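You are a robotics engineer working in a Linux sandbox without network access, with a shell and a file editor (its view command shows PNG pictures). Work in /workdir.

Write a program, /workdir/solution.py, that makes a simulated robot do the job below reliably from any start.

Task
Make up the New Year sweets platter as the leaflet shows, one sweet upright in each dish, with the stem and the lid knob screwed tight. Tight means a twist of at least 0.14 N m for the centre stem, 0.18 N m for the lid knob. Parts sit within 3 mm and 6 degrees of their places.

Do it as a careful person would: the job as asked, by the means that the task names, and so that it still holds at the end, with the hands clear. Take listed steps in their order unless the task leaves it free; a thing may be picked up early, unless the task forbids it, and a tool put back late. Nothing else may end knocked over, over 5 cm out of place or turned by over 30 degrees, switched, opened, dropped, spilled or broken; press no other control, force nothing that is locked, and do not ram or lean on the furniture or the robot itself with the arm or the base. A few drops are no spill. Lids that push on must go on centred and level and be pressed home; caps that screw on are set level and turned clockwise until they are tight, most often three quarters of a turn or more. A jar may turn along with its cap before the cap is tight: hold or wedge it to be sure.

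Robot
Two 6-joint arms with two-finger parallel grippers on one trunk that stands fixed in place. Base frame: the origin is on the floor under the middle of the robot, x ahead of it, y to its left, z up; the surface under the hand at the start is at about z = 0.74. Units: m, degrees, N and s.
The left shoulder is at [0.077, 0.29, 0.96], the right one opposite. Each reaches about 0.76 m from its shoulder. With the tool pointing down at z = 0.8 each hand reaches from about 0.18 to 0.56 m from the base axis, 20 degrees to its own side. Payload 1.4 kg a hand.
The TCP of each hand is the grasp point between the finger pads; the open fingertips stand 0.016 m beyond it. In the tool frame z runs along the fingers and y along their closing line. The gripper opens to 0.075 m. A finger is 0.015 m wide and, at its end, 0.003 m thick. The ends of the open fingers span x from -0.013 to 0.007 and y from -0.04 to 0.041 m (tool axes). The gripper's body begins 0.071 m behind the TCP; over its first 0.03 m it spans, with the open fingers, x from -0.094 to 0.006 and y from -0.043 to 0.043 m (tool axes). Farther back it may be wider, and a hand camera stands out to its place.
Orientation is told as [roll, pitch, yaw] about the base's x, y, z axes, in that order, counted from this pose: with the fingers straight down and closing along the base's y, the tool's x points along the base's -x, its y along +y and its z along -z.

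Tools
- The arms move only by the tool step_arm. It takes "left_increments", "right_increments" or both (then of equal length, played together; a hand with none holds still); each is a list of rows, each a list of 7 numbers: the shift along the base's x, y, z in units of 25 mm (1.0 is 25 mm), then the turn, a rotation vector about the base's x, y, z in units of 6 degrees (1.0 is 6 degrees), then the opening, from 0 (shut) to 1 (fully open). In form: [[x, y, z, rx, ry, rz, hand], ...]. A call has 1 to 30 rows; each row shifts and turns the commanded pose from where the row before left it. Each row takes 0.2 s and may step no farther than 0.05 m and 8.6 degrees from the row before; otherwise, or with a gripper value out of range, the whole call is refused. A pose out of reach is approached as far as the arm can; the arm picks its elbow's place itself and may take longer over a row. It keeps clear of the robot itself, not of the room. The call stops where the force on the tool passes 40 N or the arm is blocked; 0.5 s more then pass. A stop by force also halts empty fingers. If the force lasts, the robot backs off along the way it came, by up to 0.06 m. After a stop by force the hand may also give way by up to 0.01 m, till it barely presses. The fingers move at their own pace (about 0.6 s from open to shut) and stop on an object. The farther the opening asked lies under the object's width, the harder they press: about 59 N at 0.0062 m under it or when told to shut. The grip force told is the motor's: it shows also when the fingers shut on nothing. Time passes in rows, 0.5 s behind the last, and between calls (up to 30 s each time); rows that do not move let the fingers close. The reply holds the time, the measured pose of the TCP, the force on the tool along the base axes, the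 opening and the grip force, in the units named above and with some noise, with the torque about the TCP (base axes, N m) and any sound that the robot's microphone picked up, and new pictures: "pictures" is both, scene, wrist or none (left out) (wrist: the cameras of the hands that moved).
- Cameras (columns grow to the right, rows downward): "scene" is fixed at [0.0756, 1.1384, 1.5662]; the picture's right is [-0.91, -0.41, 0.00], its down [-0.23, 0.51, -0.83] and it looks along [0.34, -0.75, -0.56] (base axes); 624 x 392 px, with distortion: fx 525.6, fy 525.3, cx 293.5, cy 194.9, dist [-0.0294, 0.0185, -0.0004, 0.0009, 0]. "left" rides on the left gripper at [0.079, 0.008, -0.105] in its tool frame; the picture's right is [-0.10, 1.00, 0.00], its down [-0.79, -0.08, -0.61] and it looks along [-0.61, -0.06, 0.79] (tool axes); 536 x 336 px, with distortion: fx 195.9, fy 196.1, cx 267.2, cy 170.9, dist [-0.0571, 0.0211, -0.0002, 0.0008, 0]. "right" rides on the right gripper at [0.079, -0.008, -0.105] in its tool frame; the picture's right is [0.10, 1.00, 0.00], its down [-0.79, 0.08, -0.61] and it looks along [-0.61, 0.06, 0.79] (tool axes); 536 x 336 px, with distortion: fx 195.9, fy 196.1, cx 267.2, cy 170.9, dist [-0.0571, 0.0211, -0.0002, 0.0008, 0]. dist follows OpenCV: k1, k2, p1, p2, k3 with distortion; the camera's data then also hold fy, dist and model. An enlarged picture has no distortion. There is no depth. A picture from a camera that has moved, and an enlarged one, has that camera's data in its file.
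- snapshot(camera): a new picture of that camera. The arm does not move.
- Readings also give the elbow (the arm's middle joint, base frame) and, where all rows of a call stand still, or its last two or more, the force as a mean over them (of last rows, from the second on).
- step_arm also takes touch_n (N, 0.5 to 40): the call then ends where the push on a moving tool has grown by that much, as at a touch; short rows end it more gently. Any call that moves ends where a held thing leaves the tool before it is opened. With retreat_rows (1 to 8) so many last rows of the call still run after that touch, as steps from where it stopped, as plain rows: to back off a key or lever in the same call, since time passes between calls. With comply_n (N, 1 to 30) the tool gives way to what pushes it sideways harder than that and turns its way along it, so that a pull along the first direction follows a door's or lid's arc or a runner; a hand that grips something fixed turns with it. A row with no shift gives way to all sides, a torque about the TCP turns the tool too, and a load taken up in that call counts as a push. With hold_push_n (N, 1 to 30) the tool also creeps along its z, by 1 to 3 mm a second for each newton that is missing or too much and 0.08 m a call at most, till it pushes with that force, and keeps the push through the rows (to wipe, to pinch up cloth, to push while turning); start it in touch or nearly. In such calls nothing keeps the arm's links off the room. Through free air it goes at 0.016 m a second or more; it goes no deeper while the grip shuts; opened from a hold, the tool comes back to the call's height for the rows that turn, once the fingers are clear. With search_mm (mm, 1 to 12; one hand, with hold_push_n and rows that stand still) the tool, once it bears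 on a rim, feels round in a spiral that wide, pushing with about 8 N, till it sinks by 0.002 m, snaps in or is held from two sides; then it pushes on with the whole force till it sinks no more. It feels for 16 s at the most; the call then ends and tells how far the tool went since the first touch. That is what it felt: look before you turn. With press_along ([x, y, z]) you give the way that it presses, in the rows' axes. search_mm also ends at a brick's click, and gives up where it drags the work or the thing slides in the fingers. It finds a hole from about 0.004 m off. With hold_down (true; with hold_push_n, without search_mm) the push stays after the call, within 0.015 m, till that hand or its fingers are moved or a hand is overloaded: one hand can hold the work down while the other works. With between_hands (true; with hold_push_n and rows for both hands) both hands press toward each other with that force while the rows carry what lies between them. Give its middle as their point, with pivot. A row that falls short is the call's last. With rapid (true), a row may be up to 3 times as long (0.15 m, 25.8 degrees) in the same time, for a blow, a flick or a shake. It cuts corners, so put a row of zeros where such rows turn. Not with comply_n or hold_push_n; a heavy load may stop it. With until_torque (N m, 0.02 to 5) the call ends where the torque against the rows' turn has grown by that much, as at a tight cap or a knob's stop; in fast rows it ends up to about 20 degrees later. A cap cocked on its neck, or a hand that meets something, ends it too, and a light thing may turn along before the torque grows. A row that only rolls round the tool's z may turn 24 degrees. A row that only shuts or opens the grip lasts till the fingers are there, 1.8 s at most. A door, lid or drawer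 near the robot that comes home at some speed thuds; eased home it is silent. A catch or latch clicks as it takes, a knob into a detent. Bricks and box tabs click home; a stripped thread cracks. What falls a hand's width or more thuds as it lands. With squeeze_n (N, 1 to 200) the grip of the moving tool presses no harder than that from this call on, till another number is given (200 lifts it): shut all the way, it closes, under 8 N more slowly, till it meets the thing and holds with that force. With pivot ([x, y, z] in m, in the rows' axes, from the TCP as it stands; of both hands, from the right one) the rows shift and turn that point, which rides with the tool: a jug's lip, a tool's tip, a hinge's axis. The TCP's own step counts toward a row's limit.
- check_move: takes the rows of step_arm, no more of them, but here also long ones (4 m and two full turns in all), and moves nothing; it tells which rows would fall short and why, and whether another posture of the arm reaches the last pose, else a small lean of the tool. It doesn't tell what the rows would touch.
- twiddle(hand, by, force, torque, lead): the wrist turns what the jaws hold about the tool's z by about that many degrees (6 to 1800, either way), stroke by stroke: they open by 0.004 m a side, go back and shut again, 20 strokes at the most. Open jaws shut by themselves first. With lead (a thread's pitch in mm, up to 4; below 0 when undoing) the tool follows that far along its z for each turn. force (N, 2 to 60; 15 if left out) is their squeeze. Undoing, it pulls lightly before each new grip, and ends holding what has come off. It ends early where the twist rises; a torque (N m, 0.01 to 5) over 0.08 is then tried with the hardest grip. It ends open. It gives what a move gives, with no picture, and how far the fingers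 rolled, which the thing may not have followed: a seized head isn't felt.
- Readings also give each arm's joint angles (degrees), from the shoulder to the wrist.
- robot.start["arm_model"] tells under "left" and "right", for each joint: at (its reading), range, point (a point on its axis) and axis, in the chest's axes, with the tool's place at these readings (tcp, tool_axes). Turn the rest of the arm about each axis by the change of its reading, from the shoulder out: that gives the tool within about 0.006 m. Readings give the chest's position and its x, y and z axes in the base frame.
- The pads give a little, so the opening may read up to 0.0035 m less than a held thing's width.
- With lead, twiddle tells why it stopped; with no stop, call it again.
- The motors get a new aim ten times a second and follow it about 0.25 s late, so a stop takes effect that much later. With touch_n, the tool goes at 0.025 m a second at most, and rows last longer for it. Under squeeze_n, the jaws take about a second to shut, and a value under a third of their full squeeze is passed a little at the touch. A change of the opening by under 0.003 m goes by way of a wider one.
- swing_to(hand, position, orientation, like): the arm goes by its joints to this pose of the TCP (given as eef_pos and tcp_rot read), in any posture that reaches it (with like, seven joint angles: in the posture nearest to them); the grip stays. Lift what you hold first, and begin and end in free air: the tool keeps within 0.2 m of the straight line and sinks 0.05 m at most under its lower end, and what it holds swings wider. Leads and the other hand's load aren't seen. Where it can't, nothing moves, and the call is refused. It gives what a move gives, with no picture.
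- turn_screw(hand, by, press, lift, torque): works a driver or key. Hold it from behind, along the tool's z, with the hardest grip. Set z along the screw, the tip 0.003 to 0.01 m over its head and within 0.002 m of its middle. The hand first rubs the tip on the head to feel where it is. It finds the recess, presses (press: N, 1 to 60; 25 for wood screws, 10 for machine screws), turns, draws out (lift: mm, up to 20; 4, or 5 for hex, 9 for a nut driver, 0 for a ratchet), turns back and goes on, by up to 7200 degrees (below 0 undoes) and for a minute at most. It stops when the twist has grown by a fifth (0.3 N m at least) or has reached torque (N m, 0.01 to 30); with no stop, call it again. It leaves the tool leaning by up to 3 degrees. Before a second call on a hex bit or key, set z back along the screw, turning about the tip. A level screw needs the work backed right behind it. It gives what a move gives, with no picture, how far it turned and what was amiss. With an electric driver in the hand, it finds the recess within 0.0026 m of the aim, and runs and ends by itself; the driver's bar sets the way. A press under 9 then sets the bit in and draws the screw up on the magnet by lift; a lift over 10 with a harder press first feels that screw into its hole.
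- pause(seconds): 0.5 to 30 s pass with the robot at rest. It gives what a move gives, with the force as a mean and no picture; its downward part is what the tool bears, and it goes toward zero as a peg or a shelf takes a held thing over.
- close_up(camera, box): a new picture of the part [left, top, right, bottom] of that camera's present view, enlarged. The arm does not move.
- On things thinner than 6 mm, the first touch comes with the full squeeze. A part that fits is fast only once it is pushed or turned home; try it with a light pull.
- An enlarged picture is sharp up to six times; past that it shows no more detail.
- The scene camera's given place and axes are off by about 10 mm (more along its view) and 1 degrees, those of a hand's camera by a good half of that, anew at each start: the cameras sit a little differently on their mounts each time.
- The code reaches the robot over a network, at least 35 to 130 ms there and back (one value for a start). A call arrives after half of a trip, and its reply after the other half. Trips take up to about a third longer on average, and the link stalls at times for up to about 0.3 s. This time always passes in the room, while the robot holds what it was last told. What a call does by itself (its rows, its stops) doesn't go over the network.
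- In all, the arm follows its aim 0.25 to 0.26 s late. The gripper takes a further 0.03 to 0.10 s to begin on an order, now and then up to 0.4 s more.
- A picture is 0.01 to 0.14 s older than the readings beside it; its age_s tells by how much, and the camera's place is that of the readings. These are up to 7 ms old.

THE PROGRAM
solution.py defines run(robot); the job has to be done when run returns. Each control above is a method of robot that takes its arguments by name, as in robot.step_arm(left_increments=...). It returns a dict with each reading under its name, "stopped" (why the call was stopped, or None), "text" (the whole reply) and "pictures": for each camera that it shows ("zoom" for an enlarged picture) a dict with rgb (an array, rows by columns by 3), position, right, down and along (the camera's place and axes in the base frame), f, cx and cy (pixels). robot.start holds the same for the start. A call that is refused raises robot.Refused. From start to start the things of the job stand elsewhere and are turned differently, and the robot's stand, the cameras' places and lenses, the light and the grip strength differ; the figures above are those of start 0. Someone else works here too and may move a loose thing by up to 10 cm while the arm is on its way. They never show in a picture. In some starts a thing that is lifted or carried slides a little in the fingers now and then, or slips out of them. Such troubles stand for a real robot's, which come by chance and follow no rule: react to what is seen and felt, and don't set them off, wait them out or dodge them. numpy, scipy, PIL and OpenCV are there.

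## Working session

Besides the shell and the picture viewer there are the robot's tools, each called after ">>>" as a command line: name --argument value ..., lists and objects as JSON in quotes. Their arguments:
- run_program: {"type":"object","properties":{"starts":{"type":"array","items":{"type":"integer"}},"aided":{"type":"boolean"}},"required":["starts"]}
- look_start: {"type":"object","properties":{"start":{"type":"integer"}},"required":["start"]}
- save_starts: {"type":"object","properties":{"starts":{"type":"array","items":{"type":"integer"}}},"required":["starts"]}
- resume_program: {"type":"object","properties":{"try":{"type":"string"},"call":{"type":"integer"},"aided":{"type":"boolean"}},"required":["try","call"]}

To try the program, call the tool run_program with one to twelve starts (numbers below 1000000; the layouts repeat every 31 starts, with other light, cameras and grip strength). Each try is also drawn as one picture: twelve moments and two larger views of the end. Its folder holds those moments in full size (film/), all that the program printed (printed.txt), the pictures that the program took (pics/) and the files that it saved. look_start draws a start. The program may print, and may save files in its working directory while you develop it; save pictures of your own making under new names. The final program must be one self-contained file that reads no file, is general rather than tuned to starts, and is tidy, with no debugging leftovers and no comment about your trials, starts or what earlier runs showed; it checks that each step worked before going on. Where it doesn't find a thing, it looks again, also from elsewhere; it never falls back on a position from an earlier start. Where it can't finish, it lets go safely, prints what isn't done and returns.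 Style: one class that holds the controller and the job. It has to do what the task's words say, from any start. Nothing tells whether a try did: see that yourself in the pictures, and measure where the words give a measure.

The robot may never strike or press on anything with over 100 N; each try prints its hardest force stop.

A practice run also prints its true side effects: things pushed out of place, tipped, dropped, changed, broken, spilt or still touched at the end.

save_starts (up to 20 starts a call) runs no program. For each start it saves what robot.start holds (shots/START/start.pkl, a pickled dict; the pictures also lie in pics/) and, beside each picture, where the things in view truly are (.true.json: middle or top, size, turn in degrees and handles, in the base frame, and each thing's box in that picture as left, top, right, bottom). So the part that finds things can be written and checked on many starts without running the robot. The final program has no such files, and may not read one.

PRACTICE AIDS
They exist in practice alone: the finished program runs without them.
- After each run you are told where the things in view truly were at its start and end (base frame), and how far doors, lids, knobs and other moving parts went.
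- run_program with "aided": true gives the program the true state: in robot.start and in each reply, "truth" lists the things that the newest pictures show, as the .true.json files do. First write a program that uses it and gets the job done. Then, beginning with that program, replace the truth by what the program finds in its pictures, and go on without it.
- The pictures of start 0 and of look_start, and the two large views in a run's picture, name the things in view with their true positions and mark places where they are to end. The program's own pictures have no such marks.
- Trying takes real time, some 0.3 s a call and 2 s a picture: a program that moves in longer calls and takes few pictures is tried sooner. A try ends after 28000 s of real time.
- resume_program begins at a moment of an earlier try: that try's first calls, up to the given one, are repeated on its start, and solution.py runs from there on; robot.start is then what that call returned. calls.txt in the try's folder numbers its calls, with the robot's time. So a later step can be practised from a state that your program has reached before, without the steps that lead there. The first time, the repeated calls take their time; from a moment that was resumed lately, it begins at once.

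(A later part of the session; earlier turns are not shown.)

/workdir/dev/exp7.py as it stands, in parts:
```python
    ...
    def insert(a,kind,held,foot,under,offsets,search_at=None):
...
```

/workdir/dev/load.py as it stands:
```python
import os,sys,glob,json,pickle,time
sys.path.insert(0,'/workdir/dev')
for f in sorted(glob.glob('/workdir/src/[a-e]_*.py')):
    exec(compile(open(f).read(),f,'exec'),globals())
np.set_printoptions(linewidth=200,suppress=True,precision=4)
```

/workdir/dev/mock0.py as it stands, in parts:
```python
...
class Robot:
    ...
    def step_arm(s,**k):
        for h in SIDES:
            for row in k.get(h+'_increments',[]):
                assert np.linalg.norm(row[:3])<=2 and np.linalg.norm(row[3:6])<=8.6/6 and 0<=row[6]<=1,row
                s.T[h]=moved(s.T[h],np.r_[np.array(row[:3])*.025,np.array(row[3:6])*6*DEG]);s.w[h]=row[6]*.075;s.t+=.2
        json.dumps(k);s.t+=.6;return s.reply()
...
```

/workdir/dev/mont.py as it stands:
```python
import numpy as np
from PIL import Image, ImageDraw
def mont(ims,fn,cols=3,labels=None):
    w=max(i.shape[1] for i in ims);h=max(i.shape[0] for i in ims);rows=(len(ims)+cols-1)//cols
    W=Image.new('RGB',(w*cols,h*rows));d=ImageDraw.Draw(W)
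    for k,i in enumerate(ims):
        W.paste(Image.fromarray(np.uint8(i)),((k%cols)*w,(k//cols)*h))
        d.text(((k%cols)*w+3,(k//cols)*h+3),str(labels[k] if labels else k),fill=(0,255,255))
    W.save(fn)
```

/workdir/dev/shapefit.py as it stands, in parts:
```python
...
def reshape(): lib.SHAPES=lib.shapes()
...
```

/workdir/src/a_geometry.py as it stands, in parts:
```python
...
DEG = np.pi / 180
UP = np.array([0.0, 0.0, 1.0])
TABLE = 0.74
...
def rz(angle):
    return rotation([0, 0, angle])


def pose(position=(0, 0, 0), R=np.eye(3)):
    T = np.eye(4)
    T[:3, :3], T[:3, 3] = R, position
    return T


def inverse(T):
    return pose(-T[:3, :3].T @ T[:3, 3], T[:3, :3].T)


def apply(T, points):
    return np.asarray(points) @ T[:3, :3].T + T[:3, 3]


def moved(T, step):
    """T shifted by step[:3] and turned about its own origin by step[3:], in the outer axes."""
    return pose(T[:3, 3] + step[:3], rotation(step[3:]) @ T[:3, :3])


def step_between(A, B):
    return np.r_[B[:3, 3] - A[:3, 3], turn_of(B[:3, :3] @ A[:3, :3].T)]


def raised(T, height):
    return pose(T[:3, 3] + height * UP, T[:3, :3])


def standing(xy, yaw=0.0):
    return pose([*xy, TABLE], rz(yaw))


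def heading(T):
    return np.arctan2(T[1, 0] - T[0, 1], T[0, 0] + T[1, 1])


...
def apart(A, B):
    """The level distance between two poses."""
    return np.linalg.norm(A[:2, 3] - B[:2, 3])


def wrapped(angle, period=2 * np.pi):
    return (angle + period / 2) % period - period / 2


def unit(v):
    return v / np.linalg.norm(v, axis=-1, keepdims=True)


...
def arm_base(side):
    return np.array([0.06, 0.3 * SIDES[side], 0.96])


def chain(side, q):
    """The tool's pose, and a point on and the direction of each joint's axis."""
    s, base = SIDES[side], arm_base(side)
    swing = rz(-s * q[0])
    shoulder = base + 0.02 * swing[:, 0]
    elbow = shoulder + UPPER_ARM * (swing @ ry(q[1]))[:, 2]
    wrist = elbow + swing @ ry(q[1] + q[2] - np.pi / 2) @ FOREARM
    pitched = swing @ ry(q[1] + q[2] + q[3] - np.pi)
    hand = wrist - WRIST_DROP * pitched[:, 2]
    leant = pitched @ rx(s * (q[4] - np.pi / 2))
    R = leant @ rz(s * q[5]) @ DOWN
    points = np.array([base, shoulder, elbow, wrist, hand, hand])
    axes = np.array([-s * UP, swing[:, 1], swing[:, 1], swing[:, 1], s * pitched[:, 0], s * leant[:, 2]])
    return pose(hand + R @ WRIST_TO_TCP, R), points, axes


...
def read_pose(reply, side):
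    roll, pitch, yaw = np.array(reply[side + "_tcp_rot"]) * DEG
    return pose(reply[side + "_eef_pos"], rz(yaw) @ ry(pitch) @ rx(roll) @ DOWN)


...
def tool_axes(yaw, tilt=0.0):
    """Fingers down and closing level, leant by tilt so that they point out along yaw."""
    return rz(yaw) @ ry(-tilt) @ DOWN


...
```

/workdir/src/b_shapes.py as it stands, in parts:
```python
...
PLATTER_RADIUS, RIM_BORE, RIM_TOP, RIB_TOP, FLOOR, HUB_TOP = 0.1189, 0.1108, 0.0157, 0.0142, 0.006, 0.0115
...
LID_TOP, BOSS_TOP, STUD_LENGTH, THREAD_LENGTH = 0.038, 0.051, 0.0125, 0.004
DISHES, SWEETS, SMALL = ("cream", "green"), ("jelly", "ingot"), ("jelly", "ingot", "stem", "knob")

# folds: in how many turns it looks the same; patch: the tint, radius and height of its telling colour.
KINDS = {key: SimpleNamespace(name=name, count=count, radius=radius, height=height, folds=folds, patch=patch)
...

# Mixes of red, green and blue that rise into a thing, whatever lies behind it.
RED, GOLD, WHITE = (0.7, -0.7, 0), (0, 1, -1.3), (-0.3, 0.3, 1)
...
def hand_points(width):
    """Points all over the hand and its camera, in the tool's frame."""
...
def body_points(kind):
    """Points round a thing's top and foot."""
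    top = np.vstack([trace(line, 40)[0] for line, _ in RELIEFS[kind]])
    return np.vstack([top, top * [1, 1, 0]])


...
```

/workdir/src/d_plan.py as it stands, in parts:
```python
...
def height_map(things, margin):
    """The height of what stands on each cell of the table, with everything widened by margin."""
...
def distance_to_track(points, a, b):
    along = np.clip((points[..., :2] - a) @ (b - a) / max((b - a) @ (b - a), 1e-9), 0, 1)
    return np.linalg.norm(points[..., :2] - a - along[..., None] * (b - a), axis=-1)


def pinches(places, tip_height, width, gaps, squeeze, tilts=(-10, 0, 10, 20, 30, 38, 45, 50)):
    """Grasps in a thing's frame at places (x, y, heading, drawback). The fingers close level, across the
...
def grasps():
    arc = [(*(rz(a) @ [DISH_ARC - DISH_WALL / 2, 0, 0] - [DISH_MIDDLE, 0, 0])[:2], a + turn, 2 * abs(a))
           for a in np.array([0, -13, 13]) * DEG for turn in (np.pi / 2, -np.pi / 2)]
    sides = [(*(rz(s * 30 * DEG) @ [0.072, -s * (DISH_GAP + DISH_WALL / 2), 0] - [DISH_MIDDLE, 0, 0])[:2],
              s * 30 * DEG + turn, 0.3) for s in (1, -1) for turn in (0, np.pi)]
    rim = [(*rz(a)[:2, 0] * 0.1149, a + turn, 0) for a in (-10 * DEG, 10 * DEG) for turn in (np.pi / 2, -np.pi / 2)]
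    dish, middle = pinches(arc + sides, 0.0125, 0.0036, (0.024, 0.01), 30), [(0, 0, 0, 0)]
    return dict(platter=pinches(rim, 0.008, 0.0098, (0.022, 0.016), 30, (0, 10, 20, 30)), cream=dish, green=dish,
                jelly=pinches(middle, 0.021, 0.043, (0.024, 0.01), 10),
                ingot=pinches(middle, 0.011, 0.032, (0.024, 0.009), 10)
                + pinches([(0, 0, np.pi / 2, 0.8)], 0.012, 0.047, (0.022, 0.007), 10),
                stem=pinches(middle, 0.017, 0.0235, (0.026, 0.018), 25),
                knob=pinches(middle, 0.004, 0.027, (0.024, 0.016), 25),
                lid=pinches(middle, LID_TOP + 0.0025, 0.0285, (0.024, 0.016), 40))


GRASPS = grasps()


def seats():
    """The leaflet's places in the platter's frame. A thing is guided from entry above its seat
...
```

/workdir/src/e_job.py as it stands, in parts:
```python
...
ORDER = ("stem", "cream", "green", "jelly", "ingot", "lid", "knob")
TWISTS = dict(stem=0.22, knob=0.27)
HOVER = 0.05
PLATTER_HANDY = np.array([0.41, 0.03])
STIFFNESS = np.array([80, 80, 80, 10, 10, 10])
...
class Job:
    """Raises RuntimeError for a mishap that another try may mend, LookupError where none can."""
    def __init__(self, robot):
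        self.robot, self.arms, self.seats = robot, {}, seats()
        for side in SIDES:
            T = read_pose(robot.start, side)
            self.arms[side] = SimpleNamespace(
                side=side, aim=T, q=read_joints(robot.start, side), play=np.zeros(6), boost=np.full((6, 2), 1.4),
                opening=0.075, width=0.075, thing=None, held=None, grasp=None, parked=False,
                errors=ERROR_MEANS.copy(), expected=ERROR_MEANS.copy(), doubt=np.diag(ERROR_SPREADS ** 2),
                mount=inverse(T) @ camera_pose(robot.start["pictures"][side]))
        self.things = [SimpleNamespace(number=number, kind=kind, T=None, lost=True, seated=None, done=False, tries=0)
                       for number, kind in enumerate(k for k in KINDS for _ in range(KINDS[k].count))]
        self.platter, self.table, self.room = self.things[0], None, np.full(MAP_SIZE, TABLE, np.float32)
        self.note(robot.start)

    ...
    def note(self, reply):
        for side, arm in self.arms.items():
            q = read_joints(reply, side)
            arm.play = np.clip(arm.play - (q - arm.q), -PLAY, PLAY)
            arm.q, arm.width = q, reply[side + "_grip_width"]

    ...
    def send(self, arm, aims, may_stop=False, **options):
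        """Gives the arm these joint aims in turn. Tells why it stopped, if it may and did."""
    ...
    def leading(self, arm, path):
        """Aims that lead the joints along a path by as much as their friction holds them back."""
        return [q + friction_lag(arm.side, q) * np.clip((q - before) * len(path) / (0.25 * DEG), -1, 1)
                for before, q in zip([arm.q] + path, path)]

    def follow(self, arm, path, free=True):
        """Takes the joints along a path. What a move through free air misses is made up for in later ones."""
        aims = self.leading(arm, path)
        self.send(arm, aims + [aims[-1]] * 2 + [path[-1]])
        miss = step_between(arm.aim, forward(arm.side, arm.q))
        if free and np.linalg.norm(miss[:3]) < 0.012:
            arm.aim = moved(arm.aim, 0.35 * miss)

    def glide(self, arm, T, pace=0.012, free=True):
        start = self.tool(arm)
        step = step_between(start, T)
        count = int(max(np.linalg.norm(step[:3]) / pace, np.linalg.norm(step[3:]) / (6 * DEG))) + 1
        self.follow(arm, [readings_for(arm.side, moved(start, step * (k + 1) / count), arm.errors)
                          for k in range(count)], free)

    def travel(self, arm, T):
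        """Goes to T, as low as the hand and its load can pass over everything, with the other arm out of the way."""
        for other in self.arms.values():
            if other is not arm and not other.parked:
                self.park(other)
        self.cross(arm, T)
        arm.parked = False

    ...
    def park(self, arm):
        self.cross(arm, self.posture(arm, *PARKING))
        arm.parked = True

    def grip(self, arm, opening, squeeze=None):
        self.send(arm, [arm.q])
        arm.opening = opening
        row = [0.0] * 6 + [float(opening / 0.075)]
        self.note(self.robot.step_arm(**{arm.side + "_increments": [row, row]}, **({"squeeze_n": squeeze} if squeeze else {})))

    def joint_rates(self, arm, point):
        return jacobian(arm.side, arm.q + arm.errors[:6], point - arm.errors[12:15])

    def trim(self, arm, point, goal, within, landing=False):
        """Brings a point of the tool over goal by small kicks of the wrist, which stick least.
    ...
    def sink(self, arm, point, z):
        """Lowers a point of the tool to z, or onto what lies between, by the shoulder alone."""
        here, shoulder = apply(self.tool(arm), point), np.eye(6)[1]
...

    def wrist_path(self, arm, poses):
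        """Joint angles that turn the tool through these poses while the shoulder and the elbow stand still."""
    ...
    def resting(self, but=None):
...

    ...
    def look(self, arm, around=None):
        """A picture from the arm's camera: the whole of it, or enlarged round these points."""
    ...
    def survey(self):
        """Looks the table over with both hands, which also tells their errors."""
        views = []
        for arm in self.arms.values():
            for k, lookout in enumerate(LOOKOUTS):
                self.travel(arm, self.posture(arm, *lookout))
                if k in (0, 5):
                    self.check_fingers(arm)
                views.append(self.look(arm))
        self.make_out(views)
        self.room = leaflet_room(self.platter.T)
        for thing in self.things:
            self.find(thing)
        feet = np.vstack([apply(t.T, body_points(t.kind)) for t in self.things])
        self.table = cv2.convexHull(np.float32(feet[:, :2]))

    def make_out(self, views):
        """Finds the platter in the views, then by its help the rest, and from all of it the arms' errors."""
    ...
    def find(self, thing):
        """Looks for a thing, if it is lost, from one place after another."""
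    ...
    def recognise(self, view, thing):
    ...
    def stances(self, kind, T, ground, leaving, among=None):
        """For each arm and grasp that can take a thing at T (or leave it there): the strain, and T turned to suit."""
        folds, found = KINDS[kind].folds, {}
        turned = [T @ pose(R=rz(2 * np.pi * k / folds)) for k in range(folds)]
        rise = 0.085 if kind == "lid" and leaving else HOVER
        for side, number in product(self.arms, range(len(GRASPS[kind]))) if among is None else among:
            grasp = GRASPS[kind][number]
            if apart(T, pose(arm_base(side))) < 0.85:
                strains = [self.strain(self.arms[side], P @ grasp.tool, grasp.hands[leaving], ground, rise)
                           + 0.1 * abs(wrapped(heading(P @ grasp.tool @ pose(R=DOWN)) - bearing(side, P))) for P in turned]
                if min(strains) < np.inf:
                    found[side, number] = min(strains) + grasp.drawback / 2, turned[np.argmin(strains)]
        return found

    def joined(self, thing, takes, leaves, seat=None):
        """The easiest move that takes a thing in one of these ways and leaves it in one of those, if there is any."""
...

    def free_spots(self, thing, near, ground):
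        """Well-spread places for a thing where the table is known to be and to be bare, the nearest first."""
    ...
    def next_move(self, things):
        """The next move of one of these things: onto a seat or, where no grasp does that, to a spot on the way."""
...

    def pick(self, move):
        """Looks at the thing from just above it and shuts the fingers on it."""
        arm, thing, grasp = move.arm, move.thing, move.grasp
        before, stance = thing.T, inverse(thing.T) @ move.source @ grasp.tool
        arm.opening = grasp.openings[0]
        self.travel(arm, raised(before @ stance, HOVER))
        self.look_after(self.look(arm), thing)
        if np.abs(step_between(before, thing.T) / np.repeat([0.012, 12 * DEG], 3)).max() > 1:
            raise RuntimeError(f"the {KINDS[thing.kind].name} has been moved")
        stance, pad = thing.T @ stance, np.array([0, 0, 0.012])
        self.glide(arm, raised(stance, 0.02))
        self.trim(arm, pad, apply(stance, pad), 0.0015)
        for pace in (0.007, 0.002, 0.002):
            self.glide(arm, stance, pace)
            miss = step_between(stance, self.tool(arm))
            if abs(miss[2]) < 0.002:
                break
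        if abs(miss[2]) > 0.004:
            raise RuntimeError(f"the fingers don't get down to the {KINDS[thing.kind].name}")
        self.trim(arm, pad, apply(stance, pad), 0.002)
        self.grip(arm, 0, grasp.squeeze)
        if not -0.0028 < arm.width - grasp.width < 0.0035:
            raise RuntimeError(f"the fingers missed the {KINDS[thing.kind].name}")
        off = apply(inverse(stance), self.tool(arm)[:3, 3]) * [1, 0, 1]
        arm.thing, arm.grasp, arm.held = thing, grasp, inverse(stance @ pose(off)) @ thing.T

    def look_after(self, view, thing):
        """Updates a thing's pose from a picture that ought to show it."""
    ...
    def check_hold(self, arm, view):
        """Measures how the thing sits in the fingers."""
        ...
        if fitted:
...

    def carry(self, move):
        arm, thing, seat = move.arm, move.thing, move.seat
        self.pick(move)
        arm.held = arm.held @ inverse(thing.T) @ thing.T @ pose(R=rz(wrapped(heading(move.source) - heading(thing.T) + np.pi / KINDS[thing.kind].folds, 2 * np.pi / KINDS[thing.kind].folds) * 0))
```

```bash
cd /workdir; python3 - <<'E'
import re
p='src/e_job.py';s=open(p).read()
s=s[:s.index("    def carry(self, move):")]
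s+='''    def check_width(self, arm):
        if not -0.0028 < arm.width - arm.move.grasp.width < 0.0035:
            raise RuntimeError(f"the {KINDS[arm.thing.kind].name} has slipped in the fingers")

    def put(self, arm, goal, seat=None):
        """Takes the held thing over its goal, looks at both, and lowers it."""
        thing, place = arm.thing, inverse(self.platter.T) @ goal
        entry, rest = (seat.entry, seat.rest) if seat else (0, 0)
        self.travel(arm, raised(goal, max(entry + 0.018, 0.034)) @ inverse(arm.held))
        self.check_width(arm)
        if seat:
            self.look_after(self.look(arm), self.platter)
            goal = self.platter.T @ place
        self.check_hold(arm, self.look(arm, apply(self.tool(arm) @ arm.held, 1.15 * body_points(thing.kind))))
        tool, point = goal @ inverse(arm.held), apply(arm.held, KINDS[thing.kind].socket * UP)
        self.glide(arm, raised(tool, entry + 0.006), 0.007)
        if entry:
            self.enter(arm, point, apply(raised(tool, entry), point))
        self.trim(arm, point, apply(tool, point), 0.001, True) if not entry else None
        self.glide(arm, raised(tool, rest), 0.004, False) if entry > 0.02 else None
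        self.sink(arm, point, apply(tool, point)[2] + rest - 0.003)
        self.release(arm, goal)

    def enter(self, arm, point, mouth):
        """Lowers a point of the held thing through the mouth of its seat, feeling for it if it lands beside."""
        for _ in range(3):
            self.trim(arm, point, mouth, 0.0005, True)
            self.sink(arm, point, mouth[2] - 0.007)
            if apply(self.tool(arm), point)[2] > mouth[2] - 0.0035 and arm.thing.kind not in DISHES:
                reply = self.robot.step_arm(**{arm.side + "_increments": [[0.0] * 7] * 5},
                                            hold_push_n=5, search_mm=6, press_along=[0, 0, -1])
                self.note(reply)
                arm.aim = read_pose(reply, arm.side)
            if apply(self.tool(arm), point)[2] < mouth[2] - 0.0035:
                return
            self.glide(arm, raised(self.tool(arm), 0.009), 0.004)

    def release(self, arm, T):
        """Leaves the held thing, which is at about T, and lifts the hand off it."""
        thing = arm.thing
        self.grip(arm, arm.move.grasp.openings[1])
        thing.T, arm.thing = T, None
        self.glide(arm, raised(self.tool(arm), HOVER), 0.008)

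    def carry(self, move):
        arm, thing, seat = move.arm, move.thing, move.seat
        place = inverse(self.platter.T) @ move.goal
        self.pick(move)
        self.put(arm, self.platter.T @ place if seat else move.goal, seat)
        if seat:
            self.check_seat(arm, thing, seat, place)

    def check_seat(self, arm, thing, seat, place):
        thing.T = raised(self.platter.T @ place, seat.rest)
        self.look_after(self.look(arm), thing)
        miss = step_between(raised(self.platter.T @ place, seat.rest), thing.T)
        if np.linalg.norm(miss[:2]) > 0.0025 or miss[2] > 0.004 or np.linalg.norm(miss[3:]) > 4 * DEG:
            raise RuntimeError(f"the {KINDS[thing.kind].name} doesn't sit in its place")
        seat.thing, thing.seated, thing.done = thing, place, True

    def hook(self, thing):
        """Draws a dish that lies out of reach nearer, with the shut fingers inside it."""
        ground, hand, ways = self.ground(0.003), hand_points(0), []
        others = np.vstack([apply(t.T, body_points(t.kind)) for t in self.resting(thing)])
        for arm, tilt, roll, turn in product(self.arms.values(), (20, 30, 40, 45, 50, 55), (0, 60, -60, 90, -90), range(-40, 41, 10)):
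            yaw = bearing(arm.side, thing.T)
            stance = pose(thing.T[:3, 3] + 0.011 * UP, tool_axes(yaw, tilt * DEG) @ rz(roll * DEG)) @ pose([0, 0, -0.016])
            pull = -0.085 * rz(yaw + turn * DEG)[:, 0]
            crowding = max(0, 0.06 - distance_to_track(others, thing.T[:2, 3], (thing.T[:3, 3] + 0.7 * pull)[:2]).min())
            ways.append((self.strain(arm, stance, hand, ground) + 100 * crowding + abs(turn) / 60, arm, stance, pull))
        strain, arm, stance, pull = min(ways, key=lambda way: way[0])
        if strain == np.inf:
            raise LookupError(f"a {KINDS[thing.kind].name} is out of reach")
        arm.opening, stance = 0, inverse(thing.T) @ stance
        self.approach(arm, thing, stance)
        self.glide(arm, thing.T @ stance, 0.007)
        self.glide(arm, moved(thing.T @ stance, np.r_[pull, 0, 0, 0]), 0.007, False)
        self.glide(arm, moved(self.tool(arm), np.r_[-0.1 * pull, 0, 0, 0] + [0, 0, HOVER, 0, 0, 0]), 0.008)
        thing.T, thing.lost = moved(thing.T, np.r_[0.7 * pull, 0, 0, 0]), True

    def draw_platter(self):
        """One step toward having the platter where both hands work well on it. Tells whether it is there."""
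        platter, start, ways = self.platter, self.platter.T[:2, 3], []
        bodies = [(t, apply(t.T, body_points(t.kind))) for t in self.resting(platter)]
        for xy in np.mgrid[0.38:0.62:0.01, -0.1:0.2:0.01].reshape(2, -1).T:
            if cv2.pointPolygonTest(self.table, tuple(xy), True) > 0.085:
                blocking = [t for t, points in bodies if distance_to_track(points, start, xy).min()
                            < min(PLATTER_RADIUS + 0.012, distance_to_track(points, start, start).min() - 0.002)]
                if all(t.kind in SMALL for t in blocking):
                    ways.append((np.linalg.norm((xy - PLATTER_HANDY) * [1, 0.6]) + 0.008 * len(blocking), xy, blocking))
        cost, xy, blocking = min(ways, key=lambda way: way[0], default=(np.inf, start, []))
        if np.linalg.norm((start - PLATTER_HANDY) * [1, 0.6]) < cost + 0.025:
            return True
        if blocking:
            track = [SimpleNamespace(kind="lid", T=standing(at)) for at in np.linspace(start, xy, 4)]
            self.set_aside(blocking[0], height_map(track, 0.012))
        else:
            self.drag(standing(xy, heading(platter.T)))
        return False

    def set_aside(self, thing, barred):
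        ground = np.maximum(self.ground(0.005, thing), barred)
        take = self.stances(thing.kind, thing.T, self.ground(0.003, thing), False)
        moves = [self.joined(thing, take, self.stances(thing.kind, standing(xy), ground, True, take))
                 for xy in self.free_spots(thing, thing.T[:2, 3], ground)]
        if not any(moves):
            raise LookupError(f"there is no room for a {KINDS[thing.kind].name}")
        self.carry(min(filter(None, moves), key=lambda move: move.strain + 4 * apart(move.source, move.goal)))

    def drag(self, goal):
        """Slides the platter by the part of its rim that goes ahead."""
        platter, ground, ahead = self.platter, self.ground(0.002), unit(goal[:3, 3] - self.platter.T[:3, 3])
        takes = self.stances("platter", platter.T, ground, False)
        leaves = self.stances("platter", goal, self.ground(0.002, platter), True, takes)
        leaves = {key: (strain - 30 * (goal[:3, :3] @ GRASPS["platter"][key[1]].tool[:3, 3]) @ ahead, T)
                  for key, (strain, T) in leaves.items()}
        move = self.joined(platter, takes, leaves)
        if not move:
            raise LookupError("the platter's rim is out of reach")
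        self.pick(move)
        self.glide(move.arm, goal @ inverse(move.arm.held), 0.006, False)
        self.release(move.arm, goal)
        platter.lost = not self.recognise(self.look(move.arm), platter)

    # ------------------------------------------------------------ screwing

    def pressing(self, arm, force):
        """How far the joints' aims must lie beyond them to press down with this force."""
        return -force * self.joint_rates(arm, self.tool(arm)[:3, 3])[2] / STIFFNESS

    def screw_down(self, thing):
        """Turns the stem or the knob clockwise, stroke by stroke, until it is tight."""
        grasp, ground = SCREW_GRASPS[thing.kind], self.ground(0.002, thing)

        def stance(angle):
            return pose(apply(self.platter.T, thing.seated[:3, 3]), rz(bearing(arm.side, self.platter.T) + angle)) @ grasp.tool

        strains = {}
        for arm in self.arms.values():
            strains[arm.side] = max(self.strain(arm, stance(a), grasp.hands[0], ground) for a in (-STROKE, 0, STROKE))
        arm = self.arms[min(strains, key=strains.get)]
        if strains[arm.side] == np.inf:
            raise LookupError(f"the {KINDS[thing.kind].name} is out of reach")
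        arm.opening = grasp.openings[0]
        self.travel(arm, raised(stance(0), HOVER))
        self.look_after(self.look(arm), self.platter)
        back, on = np.linspace(-STROKE, STROKE, 11)[1:], np.linspace(STROKE, -STROKE, 17)[1:]
        for _ in range(24):
            for _ in range(4):
                if abs(self.tool(arm)[2, 3] - stance(0)[2, 3]) > 0.002:
                    self.glide(arm, stance(0), 0.007)
            now = wrapped(heading(self.tool(arm)) - heading(stance(0)))
            self.follow(arm, self.wrist_path(arm, [stance(a) for a in back[back > min(now, 0.9 * STROKE)]]), False)
            self.trim(arm, np.zeros(3), stance(STROKE)[:3, 3], 0.0012)
            self.clasp(arm, thing, grasp.squeeze)
            aims = self.leading(arm, self.wrist_path(arm, [stance(a) for a in on]))
            if self.send(arm, aims + self.pressing(arm, 3), True, until_torque=0.13) and self.tighten(arm, thing, stance):
                break
            self.grip(arm, grasp.openings[1])
        else:
            raise RuntimeError(f"the {KINDS[thing.kind].name} doesn't get tight")
        self.grip(arm, grasp.openings[0])
        self.glide(arm, raised(self.tool(arm), HOVER), 0.008)
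        self.look_after(self.look(arm), thing)
        thing.tight = True

    def clasp(self, arm, thing, squeeze):
        self.grip(arm, 0, squeeze)
        if not -0.003 < arm.width - SCREW_GRASPS[thing.kind].width < 0.002:
            raise RuntimeError(f"the fingers missed the {KINDS[thing.kind].name}")

    def tighten(self, arm, thing, stance):
        """Turns on slowly with a hard grip, pressing so that the platter stays. Tells whether the twist was reached."""
        self.clasp(arm, thing, 50)
        now = wrapped(heading(self.tool(arm)) - heading(stance(0)))
        path = self.wrist_path(arm, [stance(now - a * DEG) for a in np.arange(1, 30) * 0.8])
        return self.send(arm, path + self.pressing(arm, 8), True, until_torque=TWISTS[thing.kind])

    # ------------------------------------------------------------ the whole

    def advance(self, kind):
        """One step toward having all things of this kind in their places. Tells whether they are."""
        things = [t for t in self.things if t.kind == kind]
        waiting = [t for t in things if not t.done]
        for thing in [self.platter] + waiting:
            self.find(thing)
        if waiting:
            move = self.next_move(waiting)
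            if move:
                self.carry(move)
            elif kind in DISHES:
                self.hook(min(waiting, key=lambda t: t.T[0, 3]))
            else:
                raise LookupError(f"no grasp takes the {KINDS[kind].name} to its place")
        elif kind in TWISTS and not things[0].tight:
            self.screw_down(things[0])
        else:
            return True

    def recover(self):
        """Gets the hands empty and clear after a mishap. What they still hold goes back where it came from."""
        for arm in self.arms.values():
            thing = arm.thing
            if thing and thing is not self.platter and arm.width > 0.5 * arm.move.grasp.width:
                arm.move.grasp, holding = arm.move.grasp, True
                self.put(arm, arm.move.source)
            elif not arm.parked:
                self.grip(arm, min(0.075, max(arm.opening, arm.width + 0.012)))
                if thing:
                    thing.T, thing.lost, arm.thing = standing((self.tool(arm) @ arm.held)[:2, 3]), True, None
                self.glide(arm, raised(self.tool(arm), np.clip(TABLE + 0.14 - self.tool(arm)[2, 3], 0, HOVER)), 0.008)

    def persist(self, step, *arguments):
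        """Repeats a step until it tells that it is through, mending mishaps on the way."""
        mishaps, shaken = 0, False
        for _ in range(40):
            try:
                if shaken:
                    self.recover()
                shaken = False
                if step(*arguments):
                    return
            except RuntimeError as mishap:
                print(f"Trying again: {mishap}.")
                mishaps, shaken = mishaps + 1, True
                if mishaps > 10:
                    break
        raise LookupError("too many tries failed")

    def work(self):
        try:
            self.persist(self.survey)
            self.persist(self.draw_platter)
            for kind in ORDER:
                self.persist(self.advance, kind)
        except (LookupError, self.robot.Refused) as reason:
            print(f"Giving up: {reason}.")
        try:
            self.recover()
            for arm in self.arms.values():
                self.park(arm)
        except (RuntimeError, self.robot.Refused) as reason:
            print(f"The hands are not parked: {reason}.")
        undone = [KINDS[t.kind].name for t in self.things[1:] if not t.done or (t.kind in TWISTS and not t.tight)]
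        print("Not done: " + ", ".join(undone) + "." if undone else "The platter is made up.")


def run(robot):
    Job(robot).work()
'''
s=s.replace('''    def pick(self, move):
        """Looks at the thing from just above it and shuts the fingers on it."""
        arm, thing, grasp = move.arm, move.thing, move.grasp
        before, stance = thing.T, inverse(thing.T) @ move.source @ grasp.tool
        arm.opening = grasp.openings[0]
        self.travel(arm, raised(before @ stance, HOVER))
        self.look_after(self.look(arm), thing)
        if np.abs(step_between(before, thing.T) / np.repeat([0.012, 12 * DEG], 3)).max() > 1:
            raise RuntimeError(f"the {KINDS[thing.kind].name} has been moved")
        stance, pad = thing.T @ stance, np.array([0, 0, 0.012])
''','''    def approach(self, arm, thing, stance):
        """Comes over a tool pose, given in the thing's frame, and looks at the thing from there."""
        before = thing.T
        self.travel(arm, raised(before @ stance, HOVER))
        self.look_after(self.look(arm), thing)
        if np.abs(step_between(before, thing.T) / np.repeat([0.012, 12 * DEG], 3)).max() > 1:
            raise RuntimeError(f"the {KINDS[thing.kind].name} has been moved")

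    def pick(self, move):
        arm, thing, grasp = move.arm, move.thing, move.grasp
        arm.opening, arm.move, thing.T = grasp.openings[0], move, move.source
        self.approach(arm, thing, grasp.tool)
        stance, pad = thing.T @ grasp.tool, np.array([0, 0, 0.012])
''')
s=s.replace("arm.thing, arm.grasp, arm.held = thing, grasp, inverse(stance @ pose(off)) @ thing.T","arm.thing, arm.held = thing, inverse(stance @ pose(off)) @ thing.T")
s=s.replace("held=None, grasp=None,","held=None, move=None,").replace("done=False, tries=0)","done=False, tight=False)")
s=s.replace("HOVER = 0.05\n","HOVER, STROKE = 0.05, 50 * DEG\n")
s=s.replace('''        self.table = cv2.convexHull(np.float32(feet[:, :2]))
''','''        self.table = cv2.convexHull(np.float32(feet[:, :2]))
        return True
''')
s=s.replace('folds, found = KINDS[kind].folds, {}','folds, found = 1 if kind == "platter" else KINDS[kind].folds, {}')
s=s.replace("                arm.move.grasp, holding = arm.move.grasp, True\n","")
open(p,'w').write(s)

p='src/a_geometry.py';s=open(p).read()
s=s.replace('''def chain(side, q):''','''def bearing(side, T):
    x, y = T[:2, 3] - arm_base(side)[:2]
    return np.arctan2(y, x)


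def chain(side, q):''')
open(p,'w').write(s)

p='src/b_shapes.py';s=open(p).read()
a=s.index("# folds: in how");b=s.index("# Mixes of red")
s=s[:a]+'''# socket: the height of the part that meets its seat first; folds: in how many turns it looks the same;
# patch: the tint, radius and height of its telling colour.
KINDS = {key: SimpleNamespace(name=name, count=count, radius=radius, socket=socket, folds=folds, patch=patch)
         for key, name, count, radius, socket, folds, patch in [
    ("platter", "platter", 1, 0.119, 0, 6, ("red", 0.11, 0.01)),
    ("stem", "centre stem", 1, 0.013, 0, 24, ("gold", 0.014, 0.022)),
    ("cream", "cream dish", 3, 0.058, 0, 1, ("pale", 0.04, 0.015)),
    ("green", "green dish", 3, 0.058, 0, 1, ("green", 0.04, 0.015)),
    ("jelly", "jelly cup", 3, 0.022, 0, 24, ("gold", 0.018, 0.025)),
    ("ingot", "chocolate ingot", 3, 0.024, 0, 2, ("gold", 0.018, 0.016)),
    ("lid", "lid", 1, 0.118, LID_TOP, 24, ("red", 0.014, 0.046)),
    ("knob", "lid knob", 1, 0.014, 0, 24, ("gold", 0.014, 0.013))]}

'''+s[b:]
open(p,'w').write(s)

p='src/d_plan.py';s=open(p).read()
s=s.replace('for a in (-10 * DEG, 10 * DEG) for turn in (np.pi / 2, -np.pi / 2)]','for a in np.arange(0, 360, 60) * DEG + [[-0.17], [0.17]] for turn in (np.pi / 2, -np.pi / 2)]')
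s=s.replace('''    rim = [(*rz(a)[:2, 0] * 0.1149, a + turn, 0) for a in np.arange(0, 360, 60) * DEG + [[-0.17], [0.17]] for turn in (np.pi / 2, -np.pi / 2)]''','''    rim = [(*rz(a * DEG)[:2, 0] * 0.1149, a * DEG + turn, 0)
           for a in (*range(-10, 350, 60), *range(10, 360, 60)) for turn in (np.pi / 2, -np.pi / 2)]''')
s=s.replace('''GRASPS = grasps()
''','''GRASPS = grasps()
SCREW_GRASPS = dict(stem=pinches([(0, 0, 0, 0)], 0.017, 0.0235, (0.026, 0.016), 12, [15])[0],
                    knob=pinches([(0, 0, 0, 0)], 0.0055, 0.027, (0.024, 0.014), 12, [15])[0])
''')
open(p,'w').write(s)
E
grep -n "\.height" src/*.py; grep -n '"height"' src/*; python3 -c "
import sys;sys.path.insert(0,'dev')
from load import *
print(len(GRASPS['platter']),len(GRASPS['cream']))"; cat tmp/u4.py | head -40
```

```text
96 80
import sys;sys.path.insert(0,'dev')
from lib import *
import time
from scipy.optimize import least_squares
def campose(v,x):
    return forward(v.side,v.q+x[:6])@moved(v.M,x[6:12])
def resect(v,obs):
    # camera pose from fits with true poses
    C=v.T
    for it in range(3):
        A=np.eye(6)*1e-3;b=np.zeros(6)
        for k,P,f in obs:
            To=C@inverse(v.T)@f.T;e=step_between(To,P);R=np.kron(np.eye(2),(C@inverse(v.T))[:3,:3])
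            S=np.linalg.inv(R@f.information@R.T+np.eye(6))+np.diag(np.r_[[.0004**2]*3,[.004**2]*2,.006**2]);d=To[:3,3]-C[:3,3]
            S[:3,:3]+=np.outer(d,d)*(.003 if k in('platter','cream','green') else .03)**2
            if k not in('platter','cream','green'): S[3:,3:]+=np.eye(3)
            W=np.linalg.inv(S);W/=1+(e@W@e/20 if it else 0);J=np.eye(6);J[:3,3:]=-skew(d);A+=J.T@W@J;b+=J.T@W@e
        C=moved(C,np.linalg.solve(A,b))
    return C,A
if __name__=='__main__':
  OUT=[]
  for st in (0,3,8,12,17):
    L=pickle.load(open(f'runs/009_start{st}/log.pkl','rb'));TR=truths(L[0]['r']['truth'])
    if len(TR)<16: TR=max((truths(e['r'].get('truth',[])) for e in L),key=len)
    for side in SIDES:
        M=inverse(read_pose(L[0]['r'],side))@camera_pose(L[0]['r']['pictures'][side])
        V=[]
        for e in L:
            if e['tag']=='view' and side in e['r']['pictures']:
                v=mkview(e['r']['pictures'][side],side,M);v.lag=joints_at(side,e['cmd'][side])-v.q;V.append(v)
        x=np.zeros(12);t0=time.time()
        for ps in range(3):
            D=[]
            for v in V:
                v.T=campose(v,x);obs=[]
                for k,P in TR:
                    if ps==0 and k!='platter': continue
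                    if ps==1 and k not in('platter','cream','green','jelly'): continue
                    px=edges_in(v,k,P)[1]
                    if (sample(v.free,px[None])>.9).mean()<.6 or np.linalg.norm(P[:3,3]-v.T[:3,3])>.55: continue
```

```bash
cd /workdir; df -h . | tail -1; du -sh runs; ls runs/013_start3/pics | head -12; head -12 runs/013_start3/calls.txt; cat runs/013_start3/printed.txt | cut -c1-300 | head -20; cat dev/lib.py
```

```text
/dev/vda        252G  2.8G   79G   4% /
780M	runs
000_left.json
000_left.png
000_right.json
000_right.png
000_scene.json
000_scene.png
017_zoom.json
017_zoom.png
018_zoom.json
018_zoom.png
047_right.json
047_right.png
1 3.0 s step_arm
2 6.8 s step_arm
3 8.7 s step_arm
4 10.6 s step_arm
5 11.7 s step_arm
6 12.8 s step_arm
7 14.9 s step_arm
8 16.2 s step_arm
9 17.5 s step_arm
10 20.0 s step_arm
11 24.9 s step_arm
12 26.5 s step_arm
import sys,pickle,glob,os
sys.path.insert(0,'/workdir/dev')
for f in sorted(glob.glob('/workdir/old/src1/[a-c]_*.py')): exec(compile(open(f).read(),f,'exec'))
from mont import mont
np.set_printoptions(precision=4,suppress=True,linewidth=170)
KIND={'round platter':('platter',90),'cream petal dish':('cream',90),'green petal dish':('green',90),'jelly cup':('jelly',0),'chocolate ingot':('ingot',0),'platter lid':('lid',0),'centre stem':('stem',0),'lid knob':('knob',0)}
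def truths(tr):
    return [(KIND[t['name']][0],pose([*t['centre'][:2],t['foot_top_z'][0]],rz((t['yaw']+KIND[t['name']][1])*DEG))) for t in tr if t['name'] in KIND]
def darkfree(rgb):
    g=cv2.GaussianBlur(rgb,(0,0),1).astype(int);m=((g.max(2)<70)&(g.max(2)-g.min(2)<20)).astype(np.uint8)
    m=cv2.morphologyEx(m,cv2.MORPH_OPEN,np.ones((5,5)));n,lab=cv2.connectedComponents(m);keep=[k for k in np.unique(lab[-3]) if k]
    m=np.isin(lab,keep).astype(np.uint8)
    m=1-cv2.dilate(m,np.ones((5,5)));m[:2]=0;m[-2:]=0;m[:,:2]=0;m[:,-2:]=0;return m.astype(np.float32)
def mkview(c,side,M):
    C=camera_pose(c)
    return SimpleNamespace(rgb=c['rgb'],image=cv2.GaussianBlur(np.float32(c['rgb']),(0,0),0.6),free=darkfree(c['rgb']),T=C,side=side,q=joints_at(side,C@inverse(M)),M=M,
        focal=np.array([c['f'],c.get('fy',c['f'])]),centre=np.array([c['cx'],c['cy']]),dist=np.array(c.get('dist',np.zeros(5)),float))
def dots(im,px,col,k=1):
    for p in px:
        if abs(p).max()<5000: cv2.circle(im,(int(round((p[0]+.5)*k-.5)),int(round((p[1]+.5)*k-.5))),1 if k>1 else 0,col,-1)
def show(view,fits,k=2):
    im=cv2.resize(view.rgb,None,fx=k,fy=k,interpolation=cv2.INTER_CUBIC)
    for f in fits: dots(im,f.pixels[f.agree],(0,255,255),k);dots(im,f.pixels[~f.agree],(255,0,255),k)
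    return im
```

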